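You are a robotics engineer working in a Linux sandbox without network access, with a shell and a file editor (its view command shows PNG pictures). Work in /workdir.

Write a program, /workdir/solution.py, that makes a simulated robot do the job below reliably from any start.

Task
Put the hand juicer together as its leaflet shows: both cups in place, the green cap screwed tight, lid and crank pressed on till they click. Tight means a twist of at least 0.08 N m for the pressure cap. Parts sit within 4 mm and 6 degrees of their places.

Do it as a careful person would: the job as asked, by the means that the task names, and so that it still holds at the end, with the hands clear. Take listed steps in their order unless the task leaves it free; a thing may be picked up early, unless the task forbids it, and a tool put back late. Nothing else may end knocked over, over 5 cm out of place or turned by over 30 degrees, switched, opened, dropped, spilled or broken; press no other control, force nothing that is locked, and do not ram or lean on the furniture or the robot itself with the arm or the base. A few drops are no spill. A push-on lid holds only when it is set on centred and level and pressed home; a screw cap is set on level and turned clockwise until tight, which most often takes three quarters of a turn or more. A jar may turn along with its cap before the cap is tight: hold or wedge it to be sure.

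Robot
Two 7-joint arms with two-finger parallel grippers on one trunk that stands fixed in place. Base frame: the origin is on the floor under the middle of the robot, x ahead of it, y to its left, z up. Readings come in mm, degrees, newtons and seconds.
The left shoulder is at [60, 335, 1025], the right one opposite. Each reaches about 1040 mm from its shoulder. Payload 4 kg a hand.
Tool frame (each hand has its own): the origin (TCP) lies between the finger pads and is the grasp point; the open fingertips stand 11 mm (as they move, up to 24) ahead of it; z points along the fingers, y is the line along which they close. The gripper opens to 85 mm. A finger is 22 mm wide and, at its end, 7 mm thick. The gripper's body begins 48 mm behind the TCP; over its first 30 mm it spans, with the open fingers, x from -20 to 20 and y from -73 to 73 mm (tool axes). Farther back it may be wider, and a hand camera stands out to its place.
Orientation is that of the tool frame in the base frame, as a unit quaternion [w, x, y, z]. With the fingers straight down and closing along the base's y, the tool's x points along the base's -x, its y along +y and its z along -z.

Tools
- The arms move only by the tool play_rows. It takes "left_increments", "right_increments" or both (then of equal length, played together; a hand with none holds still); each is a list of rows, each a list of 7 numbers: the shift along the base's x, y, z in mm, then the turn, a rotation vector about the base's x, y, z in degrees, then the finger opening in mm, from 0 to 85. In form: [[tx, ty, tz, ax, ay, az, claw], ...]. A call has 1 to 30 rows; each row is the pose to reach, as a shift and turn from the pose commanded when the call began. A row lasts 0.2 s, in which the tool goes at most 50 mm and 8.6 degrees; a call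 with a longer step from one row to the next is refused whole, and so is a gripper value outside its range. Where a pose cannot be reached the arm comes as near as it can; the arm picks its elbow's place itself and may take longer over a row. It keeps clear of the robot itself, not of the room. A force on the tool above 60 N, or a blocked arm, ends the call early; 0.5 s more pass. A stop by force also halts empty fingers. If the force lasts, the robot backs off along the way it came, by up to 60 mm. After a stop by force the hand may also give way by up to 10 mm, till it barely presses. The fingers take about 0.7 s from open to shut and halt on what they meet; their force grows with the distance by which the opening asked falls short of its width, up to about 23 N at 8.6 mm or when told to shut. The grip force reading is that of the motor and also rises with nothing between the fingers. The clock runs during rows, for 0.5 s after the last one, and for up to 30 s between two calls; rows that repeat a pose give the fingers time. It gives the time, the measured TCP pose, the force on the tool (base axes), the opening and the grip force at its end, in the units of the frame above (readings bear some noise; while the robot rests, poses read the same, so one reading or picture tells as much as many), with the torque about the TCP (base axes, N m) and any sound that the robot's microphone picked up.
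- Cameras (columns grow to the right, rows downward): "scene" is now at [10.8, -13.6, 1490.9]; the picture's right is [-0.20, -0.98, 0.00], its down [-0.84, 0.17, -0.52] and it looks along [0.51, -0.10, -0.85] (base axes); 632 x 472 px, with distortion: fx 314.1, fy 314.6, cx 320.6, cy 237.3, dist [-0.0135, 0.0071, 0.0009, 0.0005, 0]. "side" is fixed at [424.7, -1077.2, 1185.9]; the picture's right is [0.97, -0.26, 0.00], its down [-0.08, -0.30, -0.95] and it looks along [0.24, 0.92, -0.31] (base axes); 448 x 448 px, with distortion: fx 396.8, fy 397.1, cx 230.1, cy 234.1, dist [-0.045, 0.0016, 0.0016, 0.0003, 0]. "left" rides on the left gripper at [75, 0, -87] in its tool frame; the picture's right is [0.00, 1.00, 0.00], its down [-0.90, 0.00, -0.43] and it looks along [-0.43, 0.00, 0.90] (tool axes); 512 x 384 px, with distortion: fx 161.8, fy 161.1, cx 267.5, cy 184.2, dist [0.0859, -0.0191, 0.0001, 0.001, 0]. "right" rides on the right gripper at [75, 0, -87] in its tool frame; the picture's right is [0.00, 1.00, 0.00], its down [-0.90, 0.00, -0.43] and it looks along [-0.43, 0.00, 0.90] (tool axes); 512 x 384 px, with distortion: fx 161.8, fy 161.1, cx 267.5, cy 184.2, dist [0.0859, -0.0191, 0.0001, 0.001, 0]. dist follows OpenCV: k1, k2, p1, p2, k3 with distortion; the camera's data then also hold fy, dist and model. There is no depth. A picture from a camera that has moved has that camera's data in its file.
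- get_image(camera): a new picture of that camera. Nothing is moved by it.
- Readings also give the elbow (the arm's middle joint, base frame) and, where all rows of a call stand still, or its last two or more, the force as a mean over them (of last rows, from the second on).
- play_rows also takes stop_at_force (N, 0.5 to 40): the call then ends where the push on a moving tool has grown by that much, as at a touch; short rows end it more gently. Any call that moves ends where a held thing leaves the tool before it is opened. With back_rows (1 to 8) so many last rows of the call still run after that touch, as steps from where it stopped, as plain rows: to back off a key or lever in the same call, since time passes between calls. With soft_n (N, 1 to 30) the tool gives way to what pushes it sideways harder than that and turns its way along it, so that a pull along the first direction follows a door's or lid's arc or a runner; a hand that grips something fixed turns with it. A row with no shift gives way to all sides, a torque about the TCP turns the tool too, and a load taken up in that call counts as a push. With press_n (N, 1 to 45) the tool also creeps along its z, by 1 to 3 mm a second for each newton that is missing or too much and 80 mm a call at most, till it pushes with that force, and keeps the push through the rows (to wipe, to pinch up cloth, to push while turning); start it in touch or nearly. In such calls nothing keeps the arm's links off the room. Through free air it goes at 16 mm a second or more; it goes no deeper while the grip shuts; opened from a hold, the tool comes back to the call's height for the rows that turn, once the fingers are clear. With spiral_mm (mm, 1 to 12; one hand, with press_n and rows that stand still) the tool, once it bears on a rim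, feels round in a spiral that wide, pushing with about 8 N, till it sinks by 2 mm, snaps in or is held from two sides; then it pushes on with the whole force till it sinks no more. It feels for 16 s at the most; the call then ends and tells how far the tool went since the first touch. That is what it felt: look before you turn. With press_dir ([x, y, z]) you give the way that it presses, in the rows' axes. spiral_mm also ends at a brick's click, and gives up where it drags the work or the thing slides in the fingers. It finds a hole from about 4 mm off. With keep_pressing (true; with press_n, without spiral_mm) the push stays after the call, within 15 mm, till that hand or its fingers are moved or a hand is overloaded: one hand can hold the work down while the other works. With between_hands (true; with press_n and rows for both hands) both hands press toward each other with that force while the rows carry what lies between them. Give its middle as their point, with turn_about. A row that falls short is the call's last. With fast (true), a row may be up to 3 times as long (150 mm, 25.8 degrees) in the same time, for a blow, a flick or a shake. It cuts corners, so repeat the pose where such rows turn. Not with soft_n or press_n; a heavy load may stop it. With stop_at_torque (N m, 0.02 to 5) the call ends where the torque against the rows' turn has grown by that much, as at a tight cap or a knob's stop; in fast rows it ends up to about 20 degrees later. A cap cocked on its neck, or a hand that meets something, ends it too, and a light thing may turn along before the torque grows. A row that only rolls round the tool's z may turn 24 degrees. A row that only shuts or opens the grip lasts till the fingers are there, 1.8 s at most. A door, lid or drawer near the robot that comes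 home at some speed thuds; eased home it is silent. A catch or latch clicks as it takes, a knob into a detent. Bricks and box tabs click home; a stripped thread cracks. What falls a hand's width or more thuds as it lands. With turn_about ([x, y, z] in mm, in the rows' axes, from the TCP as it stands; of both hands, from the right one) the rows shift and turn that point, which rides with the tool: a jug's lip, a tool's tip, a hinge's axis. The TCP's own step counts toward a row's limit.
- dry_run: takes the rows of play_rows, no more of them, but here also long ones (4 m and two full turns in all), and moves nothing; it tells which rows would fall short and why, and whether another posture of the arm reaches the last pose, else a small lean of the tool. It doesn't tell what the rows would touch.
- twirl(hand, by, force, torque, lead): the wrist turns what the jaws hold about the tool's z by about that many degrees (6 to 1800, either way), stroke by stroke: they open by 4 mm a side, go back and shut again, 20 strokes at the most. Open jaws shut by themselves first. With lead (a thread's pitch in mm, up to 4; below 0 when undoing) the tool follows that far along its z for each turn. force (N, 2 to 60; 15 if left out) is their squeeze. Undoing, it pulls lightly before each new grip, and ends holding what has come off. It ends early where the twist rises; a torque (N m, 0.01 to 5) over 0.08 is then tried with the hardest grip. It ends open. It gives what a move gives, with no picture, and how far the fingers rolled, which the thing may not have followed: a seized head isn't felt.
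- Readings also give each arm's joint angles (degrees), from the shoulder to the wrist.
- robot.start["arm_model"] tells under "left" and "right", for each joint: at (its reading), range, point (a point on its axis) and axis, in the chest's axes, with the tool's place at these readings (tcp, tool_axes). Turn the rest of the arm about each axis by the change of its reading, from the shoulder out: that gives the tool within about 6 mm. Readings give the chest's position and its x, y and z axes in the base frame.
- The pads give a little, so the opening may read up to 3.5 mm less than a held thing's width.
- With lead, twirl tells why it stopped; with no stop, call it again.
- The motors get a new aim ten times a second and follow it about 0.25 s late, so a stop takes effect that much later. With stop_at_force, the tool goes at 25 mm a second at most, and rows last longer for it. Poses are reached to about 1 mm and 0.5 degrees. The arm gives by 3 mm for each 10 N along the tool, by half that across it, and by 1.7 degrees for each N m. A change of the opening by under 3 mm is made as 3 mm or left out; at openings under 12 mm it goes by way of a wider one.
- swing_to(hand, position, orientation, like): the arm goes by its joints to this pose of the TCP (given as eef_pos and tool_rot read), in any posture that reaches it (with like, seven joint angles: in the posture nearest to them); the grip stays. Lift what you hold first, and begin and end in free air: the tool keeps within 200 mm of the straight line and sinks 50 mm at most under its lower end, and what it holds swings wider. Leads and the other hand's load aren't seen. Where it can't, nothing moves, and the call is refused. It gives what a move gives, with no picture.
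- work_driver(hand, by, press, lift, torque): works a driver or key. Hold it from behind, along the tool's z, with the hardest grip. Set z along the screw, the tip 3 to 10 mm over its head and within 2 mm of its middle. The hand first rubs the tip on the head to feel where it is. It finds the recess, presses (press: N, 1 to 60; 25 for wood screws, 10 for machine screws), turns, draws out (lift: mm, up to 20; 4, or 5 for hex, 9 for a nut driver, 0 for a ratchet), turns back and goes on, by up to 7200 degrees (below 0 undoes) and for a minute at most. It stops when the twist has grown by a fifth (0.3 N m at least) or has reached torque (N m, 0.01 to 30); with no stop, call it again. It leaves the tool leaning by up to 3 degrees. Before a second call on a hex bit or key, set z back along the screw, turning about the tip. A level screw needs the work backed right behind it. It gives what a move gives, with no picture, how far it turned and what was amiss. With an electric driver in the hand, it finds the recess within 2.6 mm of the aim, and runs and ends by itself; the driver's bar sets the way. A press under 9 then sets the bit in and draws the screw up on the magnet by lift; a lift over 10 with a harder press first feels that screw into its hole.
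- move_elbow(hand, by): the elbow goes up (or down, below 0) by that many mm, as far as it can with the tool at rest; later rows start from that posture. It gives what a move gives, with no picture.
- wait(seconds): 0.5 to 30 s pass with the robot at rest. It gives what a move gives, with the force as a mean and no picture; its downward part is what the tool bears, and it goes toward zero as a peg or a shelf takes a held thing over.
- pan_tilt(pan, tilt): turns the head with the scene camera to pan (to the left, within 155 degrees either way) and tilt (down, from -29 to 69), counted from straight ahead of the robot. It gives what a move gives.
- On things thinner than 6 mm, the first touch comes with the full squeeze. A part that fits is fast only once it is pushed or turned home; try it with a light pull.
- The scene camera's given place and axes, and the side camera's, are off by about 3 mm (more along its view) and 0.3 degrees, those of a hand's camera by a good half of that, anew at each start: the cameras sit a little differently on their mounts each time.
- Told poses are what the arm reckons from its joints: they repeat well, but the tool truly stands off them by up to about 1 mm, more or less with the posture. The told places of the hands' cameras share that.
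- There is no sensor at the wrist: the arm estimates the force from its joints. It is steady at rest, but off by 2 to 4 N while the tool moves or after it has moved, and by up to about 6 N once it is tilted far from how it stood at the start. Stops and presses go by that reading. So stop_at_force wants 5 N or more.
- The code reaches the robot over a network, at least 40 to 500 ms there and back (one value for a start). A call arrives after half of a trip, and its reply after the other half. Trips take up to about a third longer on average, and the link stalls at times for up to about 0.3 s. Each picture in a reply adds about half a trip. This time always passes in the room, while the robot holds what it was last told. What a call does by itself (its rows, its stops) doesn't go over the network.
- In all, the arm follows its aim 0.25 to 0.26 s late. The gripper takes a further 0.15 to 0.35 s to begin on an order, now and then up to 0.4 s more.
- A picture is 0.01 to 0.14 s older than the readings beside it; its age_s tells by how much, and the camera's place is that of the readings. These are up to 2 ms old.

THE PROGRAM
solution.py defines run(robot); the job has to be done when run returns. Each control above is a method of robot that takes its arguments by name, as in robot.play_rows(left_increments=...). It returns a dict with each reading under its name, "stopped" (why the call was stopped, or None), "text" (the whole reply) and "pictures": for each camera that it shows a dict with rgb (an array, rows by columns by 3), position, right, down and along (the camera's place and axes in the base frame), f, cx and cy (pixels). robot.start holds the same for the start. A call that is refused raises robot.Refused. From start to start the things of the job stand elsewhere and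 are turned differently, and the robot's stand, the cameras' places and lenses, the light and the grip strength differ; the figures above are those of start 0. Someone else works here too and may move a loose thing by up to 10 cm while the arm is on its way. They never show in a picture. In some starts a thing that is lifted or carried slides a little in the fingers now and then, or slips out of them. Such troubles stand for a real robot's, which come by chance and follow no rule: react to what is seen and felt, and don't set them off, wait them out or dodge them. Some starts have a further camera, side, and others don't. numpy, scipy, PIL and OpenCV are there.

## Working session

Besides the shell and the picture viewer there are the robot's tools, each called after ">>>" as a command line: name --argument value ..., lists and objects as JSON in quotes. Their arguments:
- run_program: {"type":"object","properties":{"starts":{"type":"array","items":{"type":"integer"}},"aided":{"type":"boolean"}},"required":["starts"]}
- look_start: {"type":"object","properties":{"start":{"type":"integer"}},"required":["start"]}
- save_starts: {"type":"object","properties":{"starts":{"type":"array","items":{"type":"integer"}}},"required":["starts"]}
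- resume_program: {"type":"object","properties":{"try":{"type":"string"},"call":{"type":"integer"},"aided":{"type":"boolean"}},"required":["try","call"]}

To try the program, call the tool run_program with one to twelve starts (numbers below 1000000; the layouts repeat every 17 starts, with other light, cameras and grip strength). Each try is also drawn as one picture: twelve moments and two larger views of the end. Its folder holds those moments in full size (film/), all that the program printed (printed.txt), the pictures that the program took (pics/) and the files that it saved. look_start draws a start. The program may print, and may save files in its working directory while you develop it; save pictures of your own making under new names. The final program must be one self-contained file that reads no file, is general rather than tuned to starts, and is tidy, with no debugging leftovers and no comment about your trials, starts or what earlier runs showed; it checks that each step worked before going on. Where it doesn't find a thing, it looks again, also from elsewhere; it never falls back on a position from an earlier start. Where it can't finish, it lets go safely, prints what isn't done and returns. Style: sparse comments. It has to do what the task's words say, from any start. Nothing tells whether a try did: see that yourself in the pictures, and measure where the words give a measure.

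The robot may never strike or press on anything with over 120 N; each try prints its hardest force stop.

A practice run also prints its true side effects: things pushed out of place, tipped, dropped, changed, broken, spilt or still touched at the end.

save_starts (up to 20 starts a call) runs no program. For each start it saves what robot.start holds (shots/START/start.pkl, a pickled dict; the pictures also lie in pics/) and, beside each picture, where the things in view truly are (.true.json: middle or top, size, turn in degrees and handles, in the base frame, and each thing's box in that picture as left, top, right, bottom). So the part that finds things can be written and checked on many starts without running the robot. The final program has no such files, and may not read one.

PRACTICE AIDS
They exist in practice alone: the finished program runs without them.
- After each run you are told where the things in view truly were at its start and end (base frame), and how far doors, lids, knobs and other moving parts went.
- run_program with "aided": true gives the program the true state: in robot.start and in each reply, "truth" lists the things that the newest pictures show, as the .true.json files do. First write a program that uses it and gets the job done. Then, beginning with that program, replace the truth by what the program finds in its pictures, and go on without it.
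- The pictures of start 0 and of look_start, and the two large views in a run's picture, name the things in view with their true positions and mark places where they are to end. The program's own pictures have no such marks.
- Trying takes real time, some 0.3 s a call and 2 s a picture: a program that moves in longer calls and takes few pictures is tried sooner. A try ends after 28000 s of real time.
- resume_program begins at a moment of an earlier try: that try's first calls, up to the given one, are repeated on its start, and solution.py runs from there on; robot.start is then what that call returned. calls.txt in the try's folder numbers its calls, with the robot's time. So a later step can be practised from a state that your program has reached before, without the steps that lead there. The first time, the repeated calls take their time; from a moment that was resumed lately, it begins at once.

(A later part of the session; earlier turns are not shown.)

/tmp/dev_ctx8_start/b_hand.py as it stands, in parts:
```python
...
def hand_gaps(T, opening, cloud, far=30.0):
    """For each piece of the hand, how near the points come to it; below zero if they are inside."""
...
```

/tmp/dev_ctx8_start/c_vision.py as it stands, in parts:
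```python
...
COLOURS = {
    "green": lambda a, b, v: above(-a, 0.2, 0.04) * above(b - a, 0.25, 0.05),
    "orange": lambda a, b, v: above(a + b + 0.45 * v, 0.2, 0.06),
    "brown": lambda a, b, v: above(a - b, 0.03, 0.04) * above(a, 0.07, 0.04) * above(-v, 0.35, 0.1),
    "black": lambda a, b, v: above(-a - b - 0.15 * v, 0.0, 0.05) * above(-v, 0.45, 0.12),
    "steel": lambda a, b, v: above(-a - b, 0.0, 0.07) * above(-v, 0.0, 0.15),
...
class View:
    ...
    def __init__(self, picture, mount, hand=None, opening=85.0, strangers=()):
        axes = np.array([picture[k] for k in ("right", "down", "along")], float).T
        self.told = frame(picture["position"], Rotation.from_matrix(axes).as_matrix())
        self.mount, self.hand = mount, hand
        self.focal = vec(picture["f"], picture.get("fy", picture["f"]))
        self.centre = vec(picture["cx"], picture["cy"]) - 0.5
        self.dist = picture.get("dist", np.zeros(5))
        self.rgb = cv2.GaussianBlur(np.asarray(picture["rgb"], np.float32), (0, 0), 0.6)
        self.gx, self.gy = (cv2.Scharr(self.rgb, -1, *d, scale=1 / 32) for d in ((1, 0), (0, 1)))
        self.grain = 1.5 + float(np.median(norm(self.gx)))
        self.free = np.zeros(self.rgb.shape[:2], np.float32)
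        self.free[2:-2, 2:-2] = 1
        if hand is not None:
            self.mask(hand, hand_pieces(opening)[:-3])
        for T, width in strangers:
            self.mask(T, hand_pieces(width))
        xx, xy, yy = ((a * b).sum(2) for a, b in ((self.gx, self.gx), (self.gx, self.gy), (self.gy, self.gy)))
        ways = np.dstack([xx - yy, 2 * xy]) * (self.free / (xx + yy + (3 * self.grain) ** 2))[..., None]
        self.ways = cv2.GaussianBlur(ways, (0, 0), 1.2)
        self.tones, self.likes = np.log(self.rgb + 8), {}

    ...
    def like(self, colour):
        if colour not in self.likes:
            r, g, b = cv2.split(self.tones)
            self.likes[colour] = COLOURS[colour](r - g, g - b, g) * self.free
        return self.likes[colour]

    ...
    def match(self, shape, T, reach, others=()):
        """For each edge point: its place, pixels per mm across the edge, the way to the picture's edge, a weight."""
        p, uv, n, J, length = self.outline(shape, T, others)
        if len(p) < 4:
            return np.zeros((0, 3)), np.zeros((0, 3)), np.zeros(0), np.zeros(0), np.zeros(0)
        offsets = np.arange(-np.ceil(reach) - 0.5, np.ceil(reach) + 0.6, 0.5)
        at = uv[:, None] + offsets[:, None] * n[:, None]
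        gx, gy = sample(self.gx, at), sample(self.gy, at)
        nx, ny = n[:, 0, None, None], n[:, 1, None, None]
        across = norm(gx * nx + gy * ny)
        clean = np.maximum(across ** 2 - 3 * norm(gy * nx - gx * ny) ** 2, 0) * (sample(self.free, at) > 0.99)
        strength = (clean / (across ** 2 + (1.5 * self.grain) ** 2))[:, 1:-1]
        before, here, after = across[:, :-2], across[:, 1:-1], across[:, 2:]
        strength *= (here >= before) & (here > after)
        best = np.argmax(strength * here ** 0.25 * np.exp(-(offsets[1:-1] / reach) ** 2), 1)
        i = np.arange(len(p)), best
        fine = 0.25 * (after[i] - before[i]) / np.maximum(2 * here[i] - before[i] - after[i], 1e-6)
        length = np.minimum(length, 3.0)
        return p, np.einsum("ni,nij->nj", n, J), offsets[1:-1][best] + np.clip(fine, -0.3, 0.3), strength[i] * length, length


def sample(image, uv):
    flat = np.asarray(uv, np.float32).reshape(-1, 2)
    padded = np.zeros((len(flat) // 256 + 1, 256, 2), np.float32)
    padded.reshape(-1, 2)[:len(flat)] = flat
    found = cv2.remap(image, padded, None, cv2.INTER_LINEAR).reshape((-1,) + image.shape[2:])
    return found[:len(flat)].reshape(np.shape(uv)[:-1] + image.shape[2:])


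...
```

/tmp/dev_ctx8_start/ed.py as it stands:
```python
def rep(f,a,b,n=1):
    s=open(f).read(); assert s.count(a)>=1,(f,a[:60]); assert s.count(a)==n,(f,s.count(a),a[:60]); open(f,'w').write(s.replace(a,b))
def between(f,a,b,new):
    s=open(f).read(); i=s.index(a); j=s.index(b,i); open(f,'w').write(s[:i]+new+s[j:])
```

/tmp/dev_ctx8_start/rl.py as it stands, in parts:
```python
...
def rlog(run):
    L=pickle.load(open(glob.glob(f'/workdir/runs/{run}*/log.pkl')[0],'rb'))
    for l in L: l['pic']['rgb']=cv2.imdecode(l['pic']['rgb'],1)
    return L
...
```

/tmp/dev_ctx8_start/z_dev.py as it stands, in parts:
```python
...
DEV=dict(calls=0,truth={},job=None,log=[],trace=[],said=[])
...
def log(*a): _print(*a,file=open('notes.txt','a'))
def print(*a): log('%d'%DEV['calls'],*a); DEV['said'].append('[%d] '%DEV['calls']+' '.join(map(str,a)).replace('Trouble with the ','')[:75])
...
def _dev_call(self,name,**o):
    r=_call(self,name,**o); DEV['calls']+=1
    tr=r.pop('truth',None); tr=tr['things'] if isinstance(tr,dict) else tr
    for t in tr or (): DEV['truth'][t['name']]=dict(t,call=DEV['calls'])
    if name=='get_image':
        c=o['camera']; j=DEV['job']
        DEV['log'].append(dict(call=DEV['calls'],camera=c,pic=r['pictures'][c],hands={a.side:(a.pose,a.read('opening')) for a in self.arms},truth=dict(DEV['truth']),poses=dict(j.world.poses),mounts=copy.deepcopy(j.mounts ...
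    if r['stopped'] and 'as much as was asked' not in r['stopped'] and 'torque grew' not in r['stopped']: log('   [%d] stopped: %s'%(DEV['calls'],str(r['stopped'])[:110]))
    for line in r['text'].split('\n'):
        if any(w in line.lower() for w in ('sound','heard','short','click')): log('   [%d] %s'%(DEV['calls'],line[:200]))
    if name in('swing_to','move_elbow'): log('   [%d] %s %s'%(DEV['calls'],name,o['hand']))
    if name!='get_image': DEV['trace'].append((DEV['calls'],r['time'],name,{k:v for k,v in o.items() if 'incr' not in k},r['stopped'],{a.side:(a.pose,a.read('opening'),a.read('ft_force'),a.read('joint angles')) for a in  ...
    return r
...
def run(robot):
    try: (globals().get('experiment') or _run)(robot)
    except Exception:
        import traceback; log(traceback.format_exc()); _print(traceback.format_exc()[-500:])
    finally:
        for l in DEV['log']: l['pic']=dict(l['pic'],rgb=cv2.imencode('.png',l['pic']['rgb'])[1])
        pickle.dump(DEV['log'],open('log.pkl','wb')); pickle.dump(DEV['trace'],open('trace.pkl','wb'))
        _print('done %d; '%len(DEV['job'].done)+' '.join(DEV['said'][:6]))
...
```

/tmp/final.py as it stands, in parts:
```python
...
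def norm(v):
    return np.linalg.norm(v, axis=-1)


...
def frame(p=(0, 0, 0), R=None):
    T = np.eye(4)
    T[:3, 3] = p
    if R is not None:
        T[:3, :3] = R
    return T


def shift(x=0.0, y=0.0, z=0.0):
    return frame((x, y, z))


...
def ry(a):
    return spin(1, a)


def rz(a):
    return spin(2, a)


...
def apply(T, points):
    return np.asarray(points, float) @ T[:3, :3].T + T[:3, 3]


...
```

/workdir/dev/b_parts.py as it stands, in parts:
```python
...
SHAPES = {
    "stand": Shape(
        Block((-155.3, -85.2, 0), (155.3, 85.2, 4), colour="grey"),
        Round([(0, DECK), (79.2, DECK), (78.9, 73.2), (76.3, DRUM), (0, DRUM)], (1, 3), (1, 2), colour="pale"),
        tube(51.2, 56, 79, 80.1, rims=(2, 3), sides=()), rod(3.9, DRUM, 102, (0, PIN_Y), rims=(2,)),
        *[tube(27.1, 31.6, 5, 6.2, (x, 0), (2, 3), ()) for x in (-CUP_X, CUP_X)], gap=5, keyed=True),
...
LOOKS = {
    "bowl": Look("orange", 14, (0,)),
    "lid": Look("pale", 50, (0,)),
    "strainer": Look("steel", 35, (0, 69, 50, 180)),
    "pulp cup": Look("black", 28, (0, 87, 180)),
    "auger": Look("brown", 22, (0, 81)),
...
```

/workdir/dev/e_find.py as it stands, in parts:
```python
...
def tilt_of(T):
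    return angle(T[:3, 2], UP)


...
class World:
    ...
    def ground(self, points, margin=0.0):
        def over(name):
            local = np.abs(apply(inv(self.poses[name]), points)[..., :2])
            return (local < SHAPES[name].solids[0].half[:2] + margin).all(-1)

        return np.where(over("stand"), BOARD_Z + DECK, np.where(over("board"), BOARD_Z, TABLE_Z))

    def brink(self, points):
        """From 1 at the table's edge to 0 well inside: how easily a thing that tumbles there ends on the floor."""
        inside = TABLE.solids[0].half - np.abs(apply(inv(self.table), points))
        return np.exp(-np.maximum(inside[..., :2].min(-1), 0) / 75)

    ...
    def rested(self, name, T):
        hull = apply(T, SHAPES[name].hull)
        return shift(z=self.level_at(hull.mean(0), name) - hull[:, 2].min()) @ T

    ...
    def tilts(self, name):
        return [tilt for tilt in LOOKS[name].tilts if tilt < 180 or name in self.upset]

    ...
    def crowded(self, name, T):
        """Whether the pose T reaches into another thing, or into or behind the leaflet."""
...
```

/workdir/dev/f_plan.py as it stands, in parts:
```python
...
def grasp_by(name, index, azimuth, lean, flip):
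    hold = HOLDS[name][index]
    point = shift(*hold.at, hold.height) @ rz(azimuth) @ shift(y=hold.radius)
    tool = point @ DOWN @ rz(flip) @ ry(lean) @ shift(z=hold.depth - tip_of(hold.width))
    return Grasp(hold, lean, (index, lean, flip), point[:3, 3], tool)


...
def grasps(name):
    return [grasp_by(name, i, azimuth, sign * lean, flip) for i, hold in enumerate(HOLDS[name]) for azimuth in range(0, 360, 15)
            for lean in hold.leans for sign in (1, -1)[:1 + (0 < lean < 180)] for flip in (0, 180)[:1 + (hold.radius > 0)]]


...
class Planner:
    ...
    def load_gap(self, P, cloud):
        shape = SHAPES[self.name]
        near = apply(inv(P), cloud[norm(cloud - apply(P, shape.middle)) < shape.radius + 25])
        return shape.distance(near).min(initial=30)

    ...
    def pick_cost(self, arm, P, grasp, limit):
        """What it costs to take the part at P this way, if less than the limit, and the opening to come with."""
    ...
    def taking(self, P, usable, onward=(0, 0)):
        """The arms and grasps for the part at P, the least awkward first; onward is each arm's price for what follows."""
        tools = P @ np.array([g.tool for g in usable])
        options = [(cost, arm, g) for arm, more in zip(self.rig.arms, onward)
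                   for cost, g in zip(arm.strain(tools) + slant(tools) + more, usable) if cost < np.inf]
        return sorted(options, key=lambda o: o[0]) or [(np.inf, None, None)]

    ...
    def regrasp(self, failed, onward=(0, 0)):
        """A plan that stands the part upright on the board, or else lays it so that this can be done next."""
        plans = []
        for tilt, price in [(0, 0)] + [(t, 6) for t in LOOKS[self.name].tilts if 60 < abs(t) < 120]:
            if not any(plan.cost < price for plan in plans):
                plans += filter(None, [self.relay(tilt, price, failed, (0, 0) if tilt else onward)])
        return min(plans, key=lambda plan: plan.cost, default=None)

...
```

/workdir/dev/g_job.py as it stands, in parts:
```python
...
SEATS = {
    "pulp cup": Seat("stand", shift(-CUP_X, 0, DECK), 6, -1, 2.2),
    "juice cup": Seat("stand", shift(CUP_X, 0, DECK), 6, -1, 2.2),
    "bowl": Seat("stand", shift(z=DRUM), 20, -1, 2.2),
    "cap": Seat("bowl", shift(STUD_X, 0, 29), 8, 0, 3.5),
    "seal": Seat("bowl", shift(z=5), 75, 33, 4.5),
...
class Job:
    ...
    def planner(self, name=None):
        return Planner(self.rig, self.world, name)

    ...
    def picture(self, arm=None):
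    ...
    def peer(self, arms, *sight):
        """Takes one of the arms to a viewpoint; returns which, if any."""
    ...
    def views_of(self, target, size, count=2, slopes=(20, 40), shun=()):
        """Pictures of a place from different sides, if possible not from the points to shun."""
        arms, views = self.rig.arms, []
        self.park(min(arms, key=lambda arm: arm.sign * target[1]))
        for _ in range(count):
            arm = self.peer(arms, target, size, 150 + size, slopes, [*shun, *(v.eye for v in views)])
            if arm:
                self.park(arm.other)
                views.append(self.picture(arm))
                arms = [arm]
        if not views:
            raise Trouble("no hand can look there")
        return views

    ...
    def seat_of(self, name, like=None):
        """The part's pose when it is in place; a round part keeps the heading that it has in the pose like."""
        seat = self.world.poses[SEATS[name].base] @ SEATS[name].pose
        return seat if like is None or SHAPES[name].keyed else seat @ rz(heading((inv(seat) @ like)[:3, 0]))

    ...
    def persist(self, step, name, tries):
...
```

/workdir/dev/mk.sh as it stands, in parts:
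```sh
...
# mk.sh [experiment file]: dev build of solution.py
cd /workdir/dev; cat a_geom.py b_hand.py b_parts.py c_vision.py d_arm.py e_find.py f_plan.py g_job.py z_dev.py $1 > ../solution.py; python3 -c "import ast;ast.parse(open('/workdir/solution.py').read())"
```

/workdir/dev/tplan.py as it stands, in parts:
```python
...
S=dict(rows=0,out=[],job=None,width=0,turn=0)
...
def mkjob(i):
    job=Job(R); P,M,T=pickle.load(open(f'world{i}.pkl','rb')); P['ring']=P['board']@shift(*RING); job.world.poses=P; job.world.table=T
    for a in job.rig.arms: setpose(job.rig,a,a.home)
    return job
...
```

>>> run_program --starts '[262,263,264,265,266,267,268,269,270,271,272,273]' --aided true

```text
start 262: the simulator could not run this start; take another

start 263: the simulator could not run this start; take another

start 264: the simulator could not run this start; take another

start 265: the simulator could not run this start; take another

start 266: the simulator could not run this start; take another

start 267: the program ran to its end; ended at 673 s after 332 calls; force stops 0; side effects: none; picture: runs/046_start267/film.png
truly, at the start (base frame, mm): juicer stand middle [681.0, -8.0, 804.0], turned -90.0 degrees; juice cup middle [519.0, -185.0, 784.0], turned -67.0 degrees; juicer bowl middle [690.0, 390.0, 792.0], turned -72.0 degrees; seal ring middle [498.0, 126.0, 756.0], turned -3.0 degrees; auger middle [510.0, -300.0, 823.0], turned -148.0 degrees; strainer middle [670.0, -229.0, 788.0], turned 81.0 degrees; pulp cup middle [540.0, 191.0, 784.0], turned -90.0 degrees; pusher middle [668.0, 196.0, 773.0], turned -76.0 degrees; juicer lid middle [692.0, -387.0, 779.0], turned -43.0 degrees; crank middle [479.0, -76.0, 759.0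], turned -161.0 degrees; pressure cap middle [803.0, -38.0, 761.0], turned -14.0 degrees; juicer board middle [661.0, -8.0, 748.0], turned -90.0 degrees
truly, at the end (base frame, mm): juicer stand middle [681.0, -8.0, 804.0], turned -90.0 degrees; juice cup middle [682.0, -126.0, 790.0], turned -81.0 degrees; juicer bowl middle [692.0, -8.0, 872.0], turned -89.0 degrees; seal ring middle [699.0, -29.0, 841.0], turned -22.0 degrees; auger middle [510.0, -300.0, 823.0], turned -148.0 degrees; strainer middle [670.0, -229.0, 788.0], turned 81.0 degrees; pulp cup middle [680.0, 110.0, 790.0], turned -29.0 degrees; pusher middle [668.0, 196.0, 773.0], turned -76.0 degrees; juicer lid middle [692.0, -387.0, 779.0], turned -43.0 degrees; crank middle [478.0, -76.0, 759.0], turned -160.0 degrees; pressure cap middle [681.0, 95.0, 865.0], turned 94.0 degrees; kitchen cloth middle [688.0, -711.0, 763.0], its own corners [[656.0, -807.0, 746.0], [730.0, -779.0, 741.0], [699.0, -630.0, 741.0], [580.0, -682.0, 741.0]], 24% lying open
done 4; [312] seal: it slipped out of the fingers. [329] seal: no hand can look there. [329] seal: no hand can look there. [329] seal: no hand can look there. [329] seal: no hand can look there. [329] seal: no hand can look there.

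start 268: the program ran to its end; ended at 469 s after 220 calls; force stops 0; side effects: none; picture: runs/046_start268/film.png
truly, at the start (base frame, mm): juicer stand middle [665.0, -21.0, 804.0], turned 92.0 degrees; juice cup middle [432.0, -235.0, 784.0], turned 108.0 degrees; juicer bowl middle [536.0, 362.0, 792.0], turned -162.0 degrees; seal ring middle [416.0, 113.0, 756.0], turned -89.0 degrees; auger middle [515.0, -58.0, 823.0], turned -49.0 degrees; strainer middle [629.0, -290.0, 788.0], turned -3.0 degrees; pulp cup middle [582.0, 203.0, 784.0], turned -46.0 degrees; pusher middle [377.0, 183.0, 773.0], turned 48.0 degrees; juicer lid middle [563.0, -435.0, 775.0], turned -3.0 degrees; crank middle [518.0, -174.0, 765.0], turned -57.0 degrees; pressure cap middle [505.0, 228.0, 761.0], turned -96.0 degrees; juicer board middle [537.0, 5.0, 748.0], turned -89.0 degrees
truly, at the end (base frame, mm): juicer stand middle [665.0, -21.0, 804.0], turned 92.0 degrees; juice cup middle [660.0, 97.0, 790.0], turned -160.0 degrees; juicer bowl middle [656.0, -21.0, 872.0], turned 92.0 degrees; seal ring middle [416.0, 113.0, 756.0], turned -89.0 degrees; auger middle [515.0, -58.0, 823.0], turned -49.0 degrees; strainer middle [629.0, -290.0, 788.0], turned -3.0 degrees; pulp cup middle [669.0, -139.0, 790.0], turned -25.0 degrees; pusher middle [377.0, 183.0, 773.0], turned 48.0 degrees; juicer lid middle [563.0, -435.0, 775.0], turned -3.0 degrees; crank middle [518.0, -174.0, 765.0], turned -57.0 degrees; pressure cap middle [941.0, -140.0, 749.0], turned -14.0 degrees; kitchen cloth middle [588.0, -761.0, 763.0], its own corners [[556.0, -857.0, 746.0], [630.0, -829.0, 741.0], [599.0, -680.0, 741.0], [480.0, -732.0, 741.0]], 24% lying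 open
done 3; [131] bowl: it slipped out of the fingers. [204] cap: it slipped out of the fingers. [218] cap: no hand can look there. [218] cap: no hand can look there. [218] cap: no hand can look there. [218] cap: no hand can look there.

start 269: the simulator could not run this start; take another

start 270: the simulator could not run this start; take another

start 271: the program ran to its end; ended at 1229 s after 703 calls; force stops 0; side effects: none; picture: runs/046_start271/film.png
truly, at the start (base frame, mm): juicer stand middle [611.0, 114.0, 804.0], turned -89.0 degrees; juice cup middle [462.0, -47.0, 784.0], turned 61.0 degrees; juicer bowl middle [549.0, 505.0, 792.0], turned -139.0 degrees; seal ring middle [463.0, 180.0, 756.0], turned 65.0 degrees; auger middle [552.0, -104.0, 823.0], turned 15.0 degrees; strainer middle [738.0, -139.0, 788.0], turned -132.0 degrees; pulp cup middle [440.0, 312.0, 784.0], turned -16.0 degrees; pusher middle [470.0, -251.0, 773.0], turned 36.0 degrees; juicer lid middle [615.0, -318.0, 776.0], turned -175.0 degrees; crank middle [549.0, 309.0, 765.0], turned -142.0 degrees; pressure cap middle [733.0, 314.0, 761.0], turned 154.0 degrees; juicer board middle [591.0, 113.0, 748.0], turned -89.0 degrees
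truly, at the end (base frame, mm): juicer stand middle [611.0, 114.0, 804.0], turned -89.0 degrees; juice cup middle [612.0, -5.0, 790.0], turned 151.0 degrees; juicer bowl middle [620.0, 113.0, 872.0], turned -89.0 degrees; seal ring middle [610.0, 113.0, 841.0], turned -64.0 degrees; auger middle [610.0, 113.0, 921.0], turned 31.0 degrees; strainer middle [610.0, 113.0, 882.0], turned -55.0 degrees; pulp cup middle [610.0, 233.0, 790.0], turned 45.0 degrees; pusher middle [645.0, 112.0, 947.0], turned -178.0 degrees; juicer lid middle [610.0, 113.0, 927.0], turned -90.0 degrees; crank middle [577.0, 112.0, 995.0], turned -89.0 degrees; pressure cap middle [609.0, 217.0, 865.0], turned -32.0 degrees; kitchen cloth middle [637.0, -661.0, 763.0], its own corners [[606.0, -757.0, 746.0], [679.0, -729.0, 741.0], [649.0, -581.0, 741.0], [530.0, -632.0, 741.0]], 24% lying open
done 10; [119] bowl: it slipped out of the fingers. [356] strainer: the right arm cannot get there. [455] lid: it slipped out of the fingers. [538] pusher: it slipped out of the fingers.

start 272: the simulator could not run this start; take another

start 273: the simulator could not run this start; take another
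```

```bash
cd /workdir; free -m; df -h /workdir /tmp | cat; ls runs | tail -5; sed -n '/DROPPED/,$p' runs/046_start267/notes.txt | cut -c1-200 | head -30; sed -n '/DROPPED cap/,$p' runs/046_start268/notes.txt | cut -c1-200 | head -20;  grep -A6 DROPPED runs/046_start271/notes.txt | cut -c1-200; grep -A6 "DROPPED bowl" runs/046_start268/notes.txt | cut -c1-200
```

```text
               total        used        free      shared  buff/cache   available
Mem:            3984         389        3515          13         326        3595
Swap:              0           0           0
Filesystem      Size  Used Avail Use% Mounted on
/dev/vda        252G   12G   70G  14% /
/dev/vda        252G   12G   70G  14% /
046_start269
046_start270
046_start271
046_start272
046_start273
312 DROPPED seal [5.8 -8.2 0.00]
312 Trouble with the seal: it slipped out of the fingers.
   [315] swing_to left
   [316] swing_to left
329 638s wide seal: score=0.54 at=[699.8 -30.4 837.1] 
329 Trouble with the seal: no hand can look there.
329 Trouble with the seal: no hand can look there.
329 Trouble with the seal: no hand can look there.
329 Trouble with the seal: no hand can look there.
329 Trouble with the seal: no hand can look there.
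329 Trouble with the seal: no hand can look there.
329 Trouble with the seal: no hand can look there.
329 Trouble with the seal: no hand can look there.
329 Trouble with the seal: no hand can look there.
329 Trouble with the seal: no hand can look there.
329 Trouble with the seal: no hand can look there.
329 Stopped: the seal could not be put in place. Not done: seal, strainer, auger, lid, pusher, crank.
   [330] move_elbow right
   [332] swing_to right
204 DROPPED cap [27.6 -12.4 0.00]
204 Trouble with the cap: it slipped out of the fingers.
   [205] move_elbow right
218 449s wide cap: score=0.47 at=[944.8 -139.5 740.9] 
218 Trouble with the cap: no hand can look there.
218 Trouble with the cap: no hand can look there.
218 Trouble with the cap: no hand can look there.
218 Trouble with the cap: no hand can look there.
218 Trouble with the cap: no hand can look there.
218 Trouble with the cap: no hand can look there.
218 Trouble with the cap: no hand can look there.
218 Trouble with the cap: no hand can look there.
218 Trouble with the cap: no hand can look there.
218 Trouble with the cap: no hand can look there.
218 Trouble with the cap: no hand can look there.
218 Stopped: the cap could not be put in place. Not done: cap, seal, strainer, auger, lid, pusher, crank.
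   [220] swing_to right
119 DROPPED bowl [6.4 -31.9 0.00]
119 Trouble with the bowl: it slipped out of the fingers.
133 324s wide bowl: score=0.37 at=[616.7 81.0 836.8] 
139 358s located bowl: score=0.25 by=1.31 err[0.7 0.2 1.9] tilt 1:0 yaw 0.3
145 378s located bowl: score=0.39 by=0.71 err[0.7 0.6 1.3] tilt 0:0 yaw 0.4
145 378s plan bowl: arm=left kind=[0 0 0] cost=0.00 final=True opening=32 goal=[611.0 113.5 832.1] err[0.7 0.6 1.3] tilt 0:0 yaw 0.4
150 384s pregrasp bowl: score=0.33 err[0.7 0.6 1.3] tilt 0:0 yaw 0.4
--
455 DROPPED lid [-19.6 15.9 0.00]
455 Trouble with the lid: it slipped out of the fingers.
471 867s lodged lid: scores=[0.16 0.15 0.15 0.14 0.11 0.17 0.16 0.15 0.13 0.14 0.11 0.16 0.16 0.13 0.19 0.14 0.14 0.13 0.14 0.32] 
471 867s wide lid: score=0.48 at=[609.2 118.4 956.5] 
   [472] move_elbow left
478 902s located lid: score=0.58 by=0.69 err[-0.2 0.4 -0.2] tilt 49:49
478 902s plan lid: arm=left kind=[0 0 0] cost=5.11 final=True opening=54.50 goal=[609.0 113.3 901.3] err[-0.2 0.4 -0.2] tilt 49:49
--
538 DROPPED pusher [18.2 -0.18 0.00]
538 Trouble with the pusher: it slipped out of the fingers.
552 1010s wide pusher: score=0.51 at=[861.5 126.3 753.7] 
559 1017s located pusher: score=0.49 by=1.51 err[1.1 0.8 1.5] tilt 79:80
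559 1017s plan pusher: arm=left kind=[0 110 0] cost=8.92 final=False opening=55.60 goal=[646.7 362.8 763.6] err[1.1 0.8 1.5] tilt 79:80
563 1023s pregrasp pusher: score=0.47 err[1.1 0.8 1.5] tilt 79:80
566 1028s gripped pusher: width=33.60 expected=33.60 err[1.2 0.9 1.5] tilt 79:80
```

```bash
cd /workdir; ls -la --time-style=full-iso runs/046_start26[2-6] runs/046_start269 runs/046_start27[023] | head -70; ls -d --time-style=full-iso -l runs/046* runs/044*; ps aux --sort=-%cpu | head -5
```

```text
runs/046_start262:
total 148
drwxr-xr-x   4 agent agent   4096 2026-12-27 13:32:59.835420217 +0000 .
drwxr-xr-x 215 agent agent  12288 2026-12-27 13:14:11.719372635 +0000 ..
drwxr-xr-x   2 agent agent   4096 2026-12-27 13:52:25.723469393 +0000 .link
-rw-r--r--   1 agent agent   3363 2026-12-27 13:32:59.843420218 +0000 ck_juice_cup.pkl
-rw-r--r--   1 agent agent   3360 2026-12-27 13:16:56.943379604 +0000 ck_pulp_cup.pkl
-rw-r--r--   1 agent agent   1847 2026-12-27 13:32:59.827420217 +0000 notes.txt
drwxr-xr-x   2 agent agent   4096 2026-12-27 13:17:59.647382249 +0000 pics
-rw-r--r--   1 agent agent      0 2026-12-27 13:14:09.255372531 +0000 printed.txt
-rw-r--r--   1 agent agent 114265 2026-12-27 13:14:08.875553074 +0000 solution.py

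runs/046_start263:
total 148
drwxr-xr-x   4 agent agent   4096 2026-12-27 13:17:30.551381022 +0000 .
drwxr-xr-x 215 agent agent  12288 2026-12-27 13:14:11.719372635 +0000 ..
drwxr-xr-x   2 agent agent   4096 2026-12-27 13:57:02.954712848 +0000 .link
-rw-r--r--   1 agent agent   3363 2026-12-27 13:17:30.556360277 +0000 ck_juice_cup.pkl
-rw-r--r--   1 agent agent   3360 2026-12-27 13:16:19.208677935 +0000 ck_pulp_cup.pkl
-rw-r--r--   1 agent agent   2155 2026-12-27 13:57:02.735481077 +0000 notes.txt
drwxr-xr-x   2 agent agent   4096 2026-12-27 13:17:43.024321875 +0000 pics
-rw-r--r--   1 agent agent      0 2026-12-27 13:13:21.831124715 +0000 printed.txt
-rw-r--r--   1 agent agent 114265 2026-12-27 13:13:21.449149852 +0000 solution.py

runs/046_start264:
total 152
drwxr-xr-x   4 agent agent   4096 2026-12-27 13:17:03.947379900 +0000 .
drwxr-xr-x 215 agent agent  12288 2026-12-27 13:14:11.719372635 +0000 ..
drwxr-xr-x   2 agent agent   4096 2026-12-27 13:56:59.683480948 +0000 .link
-rw-r--r--   1 agent agent   3366 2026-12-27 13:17:03.959379900 +0000 ck_bowl.pkl
-rw-r--r--   1 agent agent   3363 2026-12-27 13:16:07.316706770 +0000 ck_juice_cup.pkl
-rw-r--r--   1 agent agent   3360 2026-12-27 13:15:03.463374818 +0000 ck_pulp_cup.pkl
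-rw-r--r--   1 agent agent   3784 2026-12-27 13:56:59.679480948 +0000 notes.txt
drwxr-xr-x   2 agent agent   4096 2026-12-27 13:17:57.970093175 +0000 pics
-rw-r--r--   1 agent agent      0 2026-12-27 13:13:22.483370559 +0000 printed.txt
-rw-r--r--   1 agent agent 114265 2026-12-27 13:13:22.178768754 +0000 solution.py

runs/046_start265:
total 144
drwxr-xr-x   4 agent agent   4096 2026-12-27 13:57:12.211481476 +0000 .
drwxr-xr-x 215 agent agent  12288 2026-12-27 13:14:11.719372635 +0000 ..
drwxr-xr-x   2 agent agent   4096 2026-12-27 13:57:12.297403720 +0000 .link
-rw-r--r--   1 agent agent   3360 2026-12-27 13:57:12.215080061 +0000 ck_pulp_cup.pkl
-rw-r--r--   1 agent agent    776 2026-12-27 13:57:10.907481421 +0000 notes.txt
drwxr-xr-x   2 agent agent   4096 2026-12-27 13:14:12.002343530 +0000 pics
-rw-r--r--   1 agent agent      0 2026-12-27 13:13:47.171068930 +0000 printed.txt
-rw-r--r--   1 agent agent 114265 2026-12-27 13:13:46.851387761 +0000 solution.py

runs/046_start266:
total 144
drwxr-xr-x   4 agent agent   4096 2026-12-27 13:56:59.927480958 +0000 .
drwxr-xr-x 215 agent agent  12288 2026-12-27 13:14:11.719372635 +0000 ..
drwxr-xr-x   2 agent agent   4096 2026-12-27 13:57:00.323480975 +0000 .link
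-rw-r--r--   1 agent agent   3360 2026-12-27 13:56:59.939480959 +0000 ck_pulp_cup.pkl
-rw-r--r--   1 agent agent    723 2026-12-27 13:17:59.203382230 +0000 notes.txt
drwxr-xr-x   2 agent agent   4096 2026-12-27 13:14:07.653568350 +0000 pics
-rw-r--r--   1 agent agent      0 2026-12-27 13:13:43.899371462 +0000 printed.txt
-rw-r--r--   1 agent agent 114265 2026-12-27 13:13:43.579647321 +0000 solution.py

runs/046_start269:
total 144
drwxr-xr-x   4 agent agent   4096 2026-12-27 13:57:05.823481207 +0000 .
drwxr-xr-x 215 agent agent  12288 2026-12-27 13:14:11.719372635 +0000 ..
drwxr-xr-x   2 agent agent   4096 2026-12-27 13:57:06.027481215 +0000 .link
-rw-r--r--   1 agent agent   3360 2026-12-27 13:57:05.828474843 +0000 ck_pulp_cup.pkl
-rw-r--r--   1 agent agent    766 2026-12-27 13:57:02.843481081 +0000 notes.txt
drwxr-xr-x   2 agent agent   4096 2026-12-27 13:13:43.069373616 +0000 pics
-rw-r--r--   1 agent agent      0 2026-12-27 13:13:21.991482180 +0000 printed.txt
-rw-r--r--   1 agent agent 114265 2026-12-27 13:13:21.663372655 +0000 solution.py

drwxr-xr-x 4 agent agent 4096 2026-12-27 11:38:54.847131507 +0000 runs/044_start234
drwxr-xr-x 4 agent agent 4096 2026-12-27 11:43:28.003143028 +0000 runs/044_start235
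drwxr-xr-x 4 agent agent 4096 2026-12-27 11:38:05.947129445 +0000 runs/044_start236
drwxr-xr-x 4 agent agent 4096 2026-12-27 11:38:06.419129465 +0000 runs/044_start237
drwxr-xr-x 4 agent agent 4096 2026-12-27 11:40:06.083134512 +0000 runs/044_start238
drwxr-xr-x 4 agent agent 4096 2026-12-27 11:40:00.935134295 +0000 runs/044_start239
drwxr-xr-x 4 agent agent 4096 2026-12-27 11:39:29.595132973 +0000 runs/044_start240
drwxr-xr-x 4 agent agent 4096 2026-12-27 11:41:27.943137965 +0000 runs/044_start241
drwxr-xr-x 4 agent agent 4096 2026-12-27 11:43:10.591142294 +0000 runs/044_start242
drwxr-xr-x 4 agent agent 4096 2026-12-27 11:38:46.687131163 +0000 runs/044_start246
drwxr-xr-x 4 agent agent 4096 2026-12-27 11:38:47.507131198 +0000 runs/044_start247
drwxr-xr-x 4 agent agent 4096 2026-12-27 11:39:26.723132852 +0000 runs/044_start249
drwxr-xr-x 4 agent agent 4096 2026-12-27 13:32:59.835420217 +0000 runs/046_start262
drwxr-xr-x 4 agent agent 4096 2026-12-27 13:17:30.551381022 +0000 runs/046_start263
drwxr-xr-x 4 agent agent 4096 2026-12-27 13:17:03.947379900 +0000 runs/046_start264
drwxr-xr-x 4 agent agent 4096 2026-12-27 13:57:12.211481476 +0000 runs/046_start265
drwxr-xr-x 4 agent agent 4096 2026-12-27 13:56:59.927480958 +0000 runs/046_start266
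drwxr-xr-x 4 agent agent 4096 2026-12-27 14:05:38.467502829 +0000 runs/046_start267
drwxr-xr-x 4 agent agent 4096 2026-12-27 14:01:16.751491791 +0000 runs/046_start268
drwxr-xr-x 4 agent agent 4096 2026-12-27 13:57:05.823481207 +0000 runs/046_start269
drwxr-xr-x 4 agent agent 4096 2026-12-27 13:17:21.179380626 +0000 runs/046_start270
drwxr-xr-x 4 agent agent 4096 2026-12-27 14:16:45.091530946 +0000 runs/046_start271
drwxr-xr-x 4 agent agent 4096 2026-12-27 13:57:20.635481832 +0000 runs/046_start272
drwxr-xr-x 4 agent agent 4096 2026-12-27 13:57:29.535482207 +0000 runs/046_start273
USER       PID %CPU %MEM    VSZ   RSS TTY      STAT START   TIME COMMAND
root        51  0.8  0.0      0     0 ?        S    Dec26   7:23 [kswapd0]
root         1  0.6  0.3  67352 14732 ?        S<Ll Dec26   5:24 /process_api --firecracker-init --addr 0.0.0.0:2024 --max-ws-buffer-size 32768 --block-local-connections --log-vsock-port 5002 --control-vsock-port 5001 --listen-vsock-port 2024 --tcp-readiness-only --auth-required
root     13871  0.2  0.0      0     0 ?        I    13:56   0:02 [kdamond.0]
```

```bash
cd /workdir/dev; cp t.py tmem.py; cat > t.py <<'E'
from ed import *
rep('c_vision.py',"""        self.rgb = cv2.GaussianBlur(np.asarray(picture["rgb"], np.float32), (0, 0), 0.6)
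        self.gx, self.gy = (cv2.Scharr(self.rgb, -1, *d, scale=1 / 32) for d in ((1, 0), (0, 1)))
        self.grain = 1.5 + float(np.median(norm(self.gx)))
        self.free = np.zeros(self.rgb.shape[:2], np.float32)
""","""        rgb = cv2.GaussianBlur(np.asarray(picture["rgb"], np.float32), (0, 0), 0.6)
        gx, gy = (cv2.Scharr(rgb, -1, *d, scale=1 / 32) for d in ((1, 0), (0, 1)))
        self.gradients = [np.round(g * 128).astype(np.int16) for g in (gx, gy)]
        self.grain = 1.5 + float(np.median(norm(gx)))
        self.free = np.zeros(rgb.shape[:2], np.float32)
""")
rep('c_vision.py',"((self.gx, self.gx), (self.gx, self.gy), (self.gy, self.gy))","((gx, gx), (gx, gy), (gy, gy))")
rep('c_vision.py',"np.log(self.rgb + 8), {}","np.log(rgb + 8), {}")
rep('c_vision.py',"gx, gy = sample(self.gx, at), sample(self.gy, at)","gx, gy = (sample(g, at) / np.float32(128) for g in self.gradients)")
rep('c_vision.py',"""            self.likes[colour] = COLOURS[colour](r - g, g - b, g) * self.free
""","""            latest = list(self.likes.items())[-1:]
            self.likes = dict(latest + [(colour, COLOURS[colour](r - g, g - b, g) * self.free)])
""")
rep('g_job.py',"""            arm = self.peer(arms, target, size, 150 + size, slopes, [*shun, *(v.eye for v in views)])
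            if arm:
""","""            earlier = [*shun, *(v.eye for v in views)]
            arm = self.peer(arms, target, size, 150 + size, slopes, earlier)
            arm = arm or self.peer(arms, target, size, 230 + size, (*slopes, 55), earlier)
            if arm:
""")
rep('z_dev.py',"pic=r['pictures'][c],","pic=dict(r['pictures'][c],rgb=cv2.imencode('.png',r['pictures'][c]['rgb'])[1]),")
rep('z_dev.py',"""        for l in DEV['log']: l['pic']=dict(l['pic'],rgb=cv2.imencode('.png',l['pic']['rgb'])[1])
""","")
rep('tmem.py',"L=rlog('045_start258')[:13];","L=pickle.load(open('/tmp/l13.pkl','rb'));")
rep('tmem.py',"W.poses[n]=T; rss(n)","W.poses[n]=T; rss(n+' %.3f'%s)")
from rl import *
pickle.dump(rlog('045_start258')[:13],open('/tmp/l13.pkl','wb'))
E
python3 t.py; python3 tmem.py; grep surveyed ../runs/045_start258/notes.txt | cut -c1-50
```

```text
import now 85 peak 85 MB
log now 92 peak 92 MB
views now 208 peak 208 MB
stand now 209 peak 209 MB
surr now 217 peak 222 MB
bowl 0.642 now 234 peak 240 MB
lid 0.685 now 240 peak 254 MB
strainer 0.412 now 246 peak 258 MB
pulp cup 0.543 now 246 peak 258 MB
auger 0.465 now 246 peak 258 MB
seal 0.757 now 248 peak 260 MB
pusher 0.580 now 248 peak 260 MB
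crank 0.600 now 248 peak 260 MB
cap 0.473 now 247 peak 260 MB
juice cup 0.398 now 248 peak 260 MB
38.65526747703552
24 36s surveyed bowl: score=0.64 err[0.4 1.1 0.4] 
24 36s surveyed lid: score=0.69 err[0.9 0.8 -0.6] 
24 36s surveyed strainer: score=0.41 err[2.0 0.9 -
24 36s surveyed pulp cup: score=0.54 err[-0.5 0.3 
24 36s surveyed auger: score=0.46 err[-0.3 0.7 -0.
24 36s surveyed seal: score=0.76 err[0.4 -0.1 0.4]
24 36s surveyed pusher: score=0.58 err[-0.2 0.3 0.
24 36s surveyed crank: score=0.60 err[-0.4 -0.8 -0
24 36s surveyed cap: score=0.47 err[0.0 -0.2 -0.7]
24 36s surveyed juice cup: score=0.40 err[0.4 0.4 
```

```bash
cd /workdir/dev; cat tplan.py
```

```text
from rl import *
import types
class R:
    start=pickle.load(open('/workdir/shots/0/start.pkl','rb'))
def setpose(rig,arm,T):
    q=Rotation.from_matrix(T[:3,:3]).as_quat(); n=rig.now=dict(rig.now)
    n[arm.side+'_eef_pos']=T[:3,3]; n[arm.side+'_tool_rot']=[q[3],*q[:3]]; J=list(n[arm.side+'_joint angles']); J[6]=arm.sign*arm.posture(T)[2]; n[arm.side+'_joint angles']=J
S=dict(rows=0,out=[],job=None,width=0,turn=0)
def play(self,paths,**o):
    self.now=dict(self.now,stopped=None)
    for arm,path in paths.items():
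        S['rows']+=len(path)+3
        for A,B in zip([arm.pose]+path,path):
            d,a=apart(A,B)
            if d>50 or a>8.6 and d>.01: S['out'].append('LONGROW %.0f %.1f'%(d,a))
        m=min(arm.distance(T) for T in path)
        if m<165: S['out'].append('near%.0f %s %s'%(m,arm.side,[f.name for f in __import__('traceback').extract_stack()[-5:-1]]))
        setpose(self,arm,path[-1]); self.now[arm.side+'_opening']=arm.grip or S['width']
        self.now[arm.side+'_moment']=[0,0,.5*(arm.grip==0)]
    if 'press_n' in o: self.clicks+=1
Rig.play=play; Rig.reaches=lambda *a:True; Rig.untwist=lambda *a:None; Arm.swivel=20
Job.picture=lambda self,arm=None: types.SimpleNamespace(eye=apply(arm.pose,LENS))
World.find_again=lambda self,n,v:(.6,self.poses[n]); World.follow=lambda *a:None; World.anchored=lambda s,n,p,v:v; World.score=lambda *a:.6
G['fit']=lambda shape,T,*a,**k:T; G['support']=lambda *a,**k:(.6,200)
World.orient_cap=lambda s,v:True; Job.in_hand=lambda self,*v:None
def note(what,name,**k):
    if what=='plan':
        S['out'].append('%s:%s%s%s %.1f'%(name[:3],k['arm'][0],k['kind'][:2],'' if k['final'] else '>%s'%np.round(k['goal'][:2]),k['cost'])); S['width']=HOLDS[name][k['kind'][0]].width
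    elif what=='inland': S['out'].append('in%s %.2f'%(k['by'][:2].round().astype(int),k['brink']))
    elif what=='pressed': S['out'].append('press%.0f'%k['lean'])
    elif what in('no view','NOT SEATED'): S['out'].append(what+k.get('why','')[8:20])
    elif what=='base' and k['eyes']<2: S['out'].append('NOWATCH')
G['note']=note; G['peek']=G['checkpoint']=lambda *a,**k:None; G['print']=lambda s:S['out'].append(s)
def mkjob(i):
    job=Job(R); P,M,T=pickle.load(open(f'world{i}.pkl','rb')); P['ring']=P['board']@shift(*RING); job.world.poses=P; job.world.table=T
    for a in job.rig.arms: setpose(job.rig,a,a.home)
    return job
def one(i):
    S.update(rows=0,out=[]); job=mkjob(i); t=time.time()
    try: job.assemble()
    except Trouble as e: S['out'].append('STOP %s'%e)
    job.finish()
    return '%d: %s | %.0fs sim, %.0fs cpu'%(i,', '.join(S['out']),S['rows']*.2,time.time()-t)
if __name__=='__main__':
    from multiprocessing import Pool
    for r in Pool(2).imap(one,[int(a) for a in sys.argv[1:]] or range(17)): print(r[:900],flush=True)
```

```bash
cd /workdir/dev; cat > tfall.py <<'E'
"""mock: parts that have tumbled to random places; can the planner still install them?"""
from tplan import *
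def trial(k):
    rng=np.random.default_rng(k); i=int(rng.integers(17)); job=mkjob(i); W=job.world
    name=str(rng.choice(['cap','pusher','crank','crank','auger','strainer','lid','bowl','juice cup']))
    for n in SEATS:
        if n==name: break
        W.poses[n]=job.seat_of(n); job.done.append(n)
    tilt=LOOKS[name].tilts[rng.integers(1,len(LOOKS[name].tilts))] if len(LOOKS[name].tilts)>1 else 0
    if tilt==50: tilt=69
    while True:
        p=W.poses['stand'][:3,3]+np.r_[rng.uniform(-330,330),rng.uniform(-500,500),0]
        T=W.rested(name,frame(p)@rz(rng.uniform(0,360))@ry(tilt)@frame(-SHAPES[name].middle))
        hull=apply(T,SHAPES[name].hull); g=W.ground(hull)
        if W.brink(p)<.7 and g.max()==g.min() and hull[:,2].min()<760 and not W.crowded(name,T) and job.planner(name).load_gap(T,job.planner(name).cloud)>1: break
    W.poses[name]=T; W.upset.add(name); S.update(rows=0,out=[]); t=time.time()
    ok=job.persist(job.install,name,4)
    return ok,'%d L%d %s t%d at %s gap %.0f: %s (%.0fs)'%(k,i,name,tilt,p[:2].round(),job.planner(name).load_gap(T,job.planner(name).cloud) if not ok else 0,', '.join(S['out'])[:200],time.time()-t)
if __name__=='__main__':
    from multiprocessing import Pool
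    n=0
    for ok,r in Pool(2).imap(trial,range(int(sys.argv[1]),int(sys.argv[2]))):
        n+=ok
        if not ok or 'Trouble' in r or len(sys.argv)>3: print(ok,r,flush=True)
    print(n,'ok')
E
time timeout 560 python3 tfall.py 0 80
```

```text
False 17 L12 bowl t0 at [1010.  326.] gap 30: Trouble with the bowl: there is no way to take it., Trouble with the bowl: there is no way to take it., Trouble with the bowl: there is no way to take it., Trouble with the bowl: there is no way to ta (5s)
False 50 L13 bowl t0 at [885.  27.] gap 8: Trouble with the bowl: there is no way to take it., Trouble with the bowl: there is no way to take it., Trouble with the bowl: there is no way to take it., Trouble with the bowl: there is no way to ta (5s)
False 55 L16 bowl t0 at [939. 144.] gap 30: Trouble with the bowl: there is no way to take it., Trouble with the bowl: there is no way to take it., Trouble with the bowl: there is no way to take it., Trouble with the bowl: there is no way to ta (6s)
False 59 L13 strainer t180 at [ 441. -515.] gap 30: Trouble with the strainer: there is no way to take it., Trouble with the strainer: there is no way to take it., Trouble with the strainer: there is no way to take it., Trouble with the strainer: there (27s)
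False 63 L7 strainer t180 at [512. 378.] gap 30: Trouble with the strainer: there is no way to take it., Trouble with the strainer: there is no way to take it., Trouble with the strainer: there is no way to take it., Trouble with the strainer: there (29s)
False 67 L13 crank t-86 at [974. 198.] gap 30: Trouble with the crank: there is no way to take it., Trouble with the crank: there is no way to take it., Trouble with the crank: there is no way to take it., Trouble with the crank: there is no way t (7s)
False 76 L9 bowl t0 at [908. 131.] gap 30: Trouble with the bowl: there is no way to take it., Trouble with the bowl: there is no way to take it., Trouble with the bowl: there is no way to take it., Trouble with the bowl: there is no way to ta (6s)
False 77 L1 bowl t0 at [958. 377.] gap 30: Trouble with the bowl: there is no way to take it., Trouble with the bowl: there is no way to take it., Trouble with the bowl: there is no way to take it., Trouble with the bowl: there is no way to ta (6s)
72 ok
real	3m53.340s
user	7m40.316s
sys	0m1.011s
```

```bash
cd /workdir/dev; cat > t.py <<'E'
from tplan import *
job=mkjob(7); W=job.world; name='strainer'
for n in SEATS:
    if n==name: break
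    W.poses[n]=job.seat_of(n); job.done.append(n)
for p in ((512,378),(560,-300),(450,-250),(700,300)):
    W.poses[name]=P=W.rested(name,shift(*p,760)@ry(180)); pl=job.planner(name)
    res={}
    for cost,arm,g in pl.taking(P,[g for g in grasps(name) if g.kind[0]==1]):
        if cost<8: res.setdefault(abs(g.lean),[]).append(round(cost+pl.pick_cost(arm,P,g,99)[0],1))
    print(p,{k:min(v) for k,v in res.items()})
    t=time.time(); r=pl.regrasp([]); print(r and (r.cost,r.grasp.kind,tilt_of(r.goal)),time.time()-t)
for lean in (70,90,110,125,135,145,160,180):
    g=grasp_by(name,1,0,lean,0); own=SHAPES[name].cloud; c=hand_gaps(g.tool,47.7,own,5)
    print(lean,c[:2].min(),c[2:].min())
print([ (g.hold,) for g in grasps(name)[::400]])
E
python3 t.py; cat b_hand.py
```

```text
(512, 378) {145: np.float64(0.0), 160: np.float64(0.0), 135: np.float64(0.0), 180: np.float64(0.0), 125: np.float64(0.6), 110: np.float64(3.7)}
(np.float64(34.9137229857104), (1, 135, 0), np.float64(69.0)) 2.599137783050537
(560, -300) {180: np.float64(0.0), 145: np.float64(0.0), 160: np.float64(0.0), 135: np.float64(0.0), 125: np.float64(0.6), 110: np.float64(4.3)}
None 1.8765366077423096
(450, -250) {145: np.float64(0.0), 160: np.float64(0.0), 135: np.float64(0.0), 180: np.float64(0.0), 125: np.float64(0.6), 110: np.float64(3.7)}
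None 2.3907148838043213
(700, 300) {145: np.float64(0.0), 160: np.float64(0.0), 180: np.float64(0.0), 135: np.float64(0.0), 125: np.float64(0.6), 110: np.float64(3.7)}
None 1.2239458560943604
70 1.8944247023665515 4.49078969413101
90 2.00357142857143 5.0
110 2.00357142857143 5.0
125 2.00357142857143 5.0
135 2.00357142857143 5.0
145 2.00357142857143 5.0
160 2.3963900890589116 5.0
180 2.831091626356173 5.0
[(Hold(at=(0, 0), height=67, width=4.5, depth=4, radius=43.5, leans=(0, 8, 12, 16, 20, 24, 35, 45, 55, 62, 70, 90, 110, 125, 135, 145, 160, 180), price=0.0),), (Hold(at=(0, 0), height=67, width=4.5, depth=4, radius=43.5, leans=(0, 8, 12, 16, 20, 24, 35, 45, 55, 62, 70, 90, 110, 125, 135, 145, 160, 180), price=0.0),), (Hold(at=(0, 0), height=67, width=4.5, depth=4, radius=43.5, leans=(0, 8, 12, 16, 20, 24, 35, 45, 55, 62, 70, 90, 110, 125, 135, 145, 160, 180), price=0.0),), (Hold(at=(0, 0), height=67, width=4.5, depth=4, radius=43.5, leans=(0, 8, 12, 16, 20, 24, 35, 45, 55, 62, 70, 90, 110, 125, 135, 145, 160, 180), price=0.0),), (Hold(at=(0, 0), height=67, width=4.5, depth=4, radius=43.5, leans=(0, 8, 12, 16, 20, 24, 35, 45, 55, 62, 70, 90, 110, 125, 135, 145, 160, 180), price=0.0),), (Hold(at=(0, 0), height=-6, width=47.7, depth=9, radius=0.0, leans=(62, 70, 90, 110, 125, 135, 145, 160, 180), price=0.5),)]


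def tip_of(opening):
    """How far the fingertips stand ahead of the TCP."""
    return np.sqrt(57.15 ** 2 - (opening / 2 - 4.9) ** 2) - 32.0


def hand_pieces(opening):
    """The hand as convex pieces in the tool frame: fingers and links, palm, cable socket, camera, wrist."""
    h, t = opening / 2, tip_of(opening)
    a = np.radians(46 * (1 - opening / 85))
    ky, kz = 30.6 + 31.5 * np.cos(a) + 3.8 * np.sin(a), -83.5 + 31.5 * np.sin(a) - 3.8 * np.cos(a)
    links = [(11, [(h, t), (h + 7, t), (h + 13, t - 22), (h + 14, t - 38), (h, t - 38)]),
             (14, [(h + 1, t - 38), (h + 16, t - 36), (h + 31, t - 47), (h + 29, t - 57), (h + 2, t - 50)]),
             (14, [(h + 19, t - 50), (h + 31, t - 47), (ky + 7, kz), (ky + 2, kz - 7), (ky - 7, kz - 2)]),
             (19.5, [(h + 1, t - 42), (h + 9, t - 38), (h + 14, t - 47), (20, -80), (7, -76)])]
    pieces = [np.array([(x, s * y, z) for x in (-w, w) for y, z in corners], float)
              for w, corners in links for s in (-1, 1)]
    palm = [(x * w, y * b, z) for w, b, z in ((16, 24, -48), (20, 40, -62), (20, 42, -105)) for x in (-1, 1) for y in (-1, 1)]
    socket = itertools.product((-55, -36), (-20, 20), (-121, -81))
    camera = [(x, y, z) for x, z in ((62, -89), (90, -76), (104, -108), (36, -135), (36, -115)) for y in (-17, 17)]
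    wrist = [apply(rz(a), (r, 0, z)) for r, z in ((42, -101), (50, -310)) for a in range(0, 360, 45)]
    wrist += itertools.product((90,), (-46, 46), (-150, -190))
    return pieces + [np.array(list(p), float) for p in (palm, socket, camera, wrist)]


def filled(corners):
    return (corners[:, None] + (corners - corners[:, None]) * np.linspace(0, 0.5, 4)[:, None, None, None]).reshape(-1, 3)


@functools.lru_cache(None)
def hand_cloud():
    points = np.vstack([filled(p) for p in hand_pieces(85)])
    return np.unique(np.round(points / 12), axis=0) * 12


@functools.lru_cache(None)
def hand_hulls(opening):
    return [(p.min(0), p.max(0), np.unique(ConvexHull(p).equations.round(5), axis=0)) for p in hand_pieces(opening)]


def hand_gaps(T, opening, cloud, far=30.0):
    """For each piece of the hand, how near the points come to it; below zero if they are inside."""
    p = apply(inv(T), cloud)
    p = p[(np.abs(p[:, 0] - 22) < 83 + far) & (np.abs(p[:, 1]) < 75 + far) & (p[:, 2] < 25 + far)]
    gaps = []
    for low, high, planes in hand_hulls(round(opening)):
        boxed = np.maximum(low - p, p - high).max(1)
        near = boxed < far
        gaps.append(np.maximum((p[near] @ planes[:, :3].T + planes[:, 3]).max(1), boxed[near]).min(initial=far))
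    return np.array(gaps)


PADS = Shape(Block((-10.9, 42.7, -22), (9, 50.7, 11)), Block((-10.9, -50.7, -22), (9, -42.7, 11)), gap=1.5,
             shown=lambda p: (p[:, 2] > -15) & ((np.abs(p[:, 1]) < 50.6) | (p[:, 2] > 3)))
```

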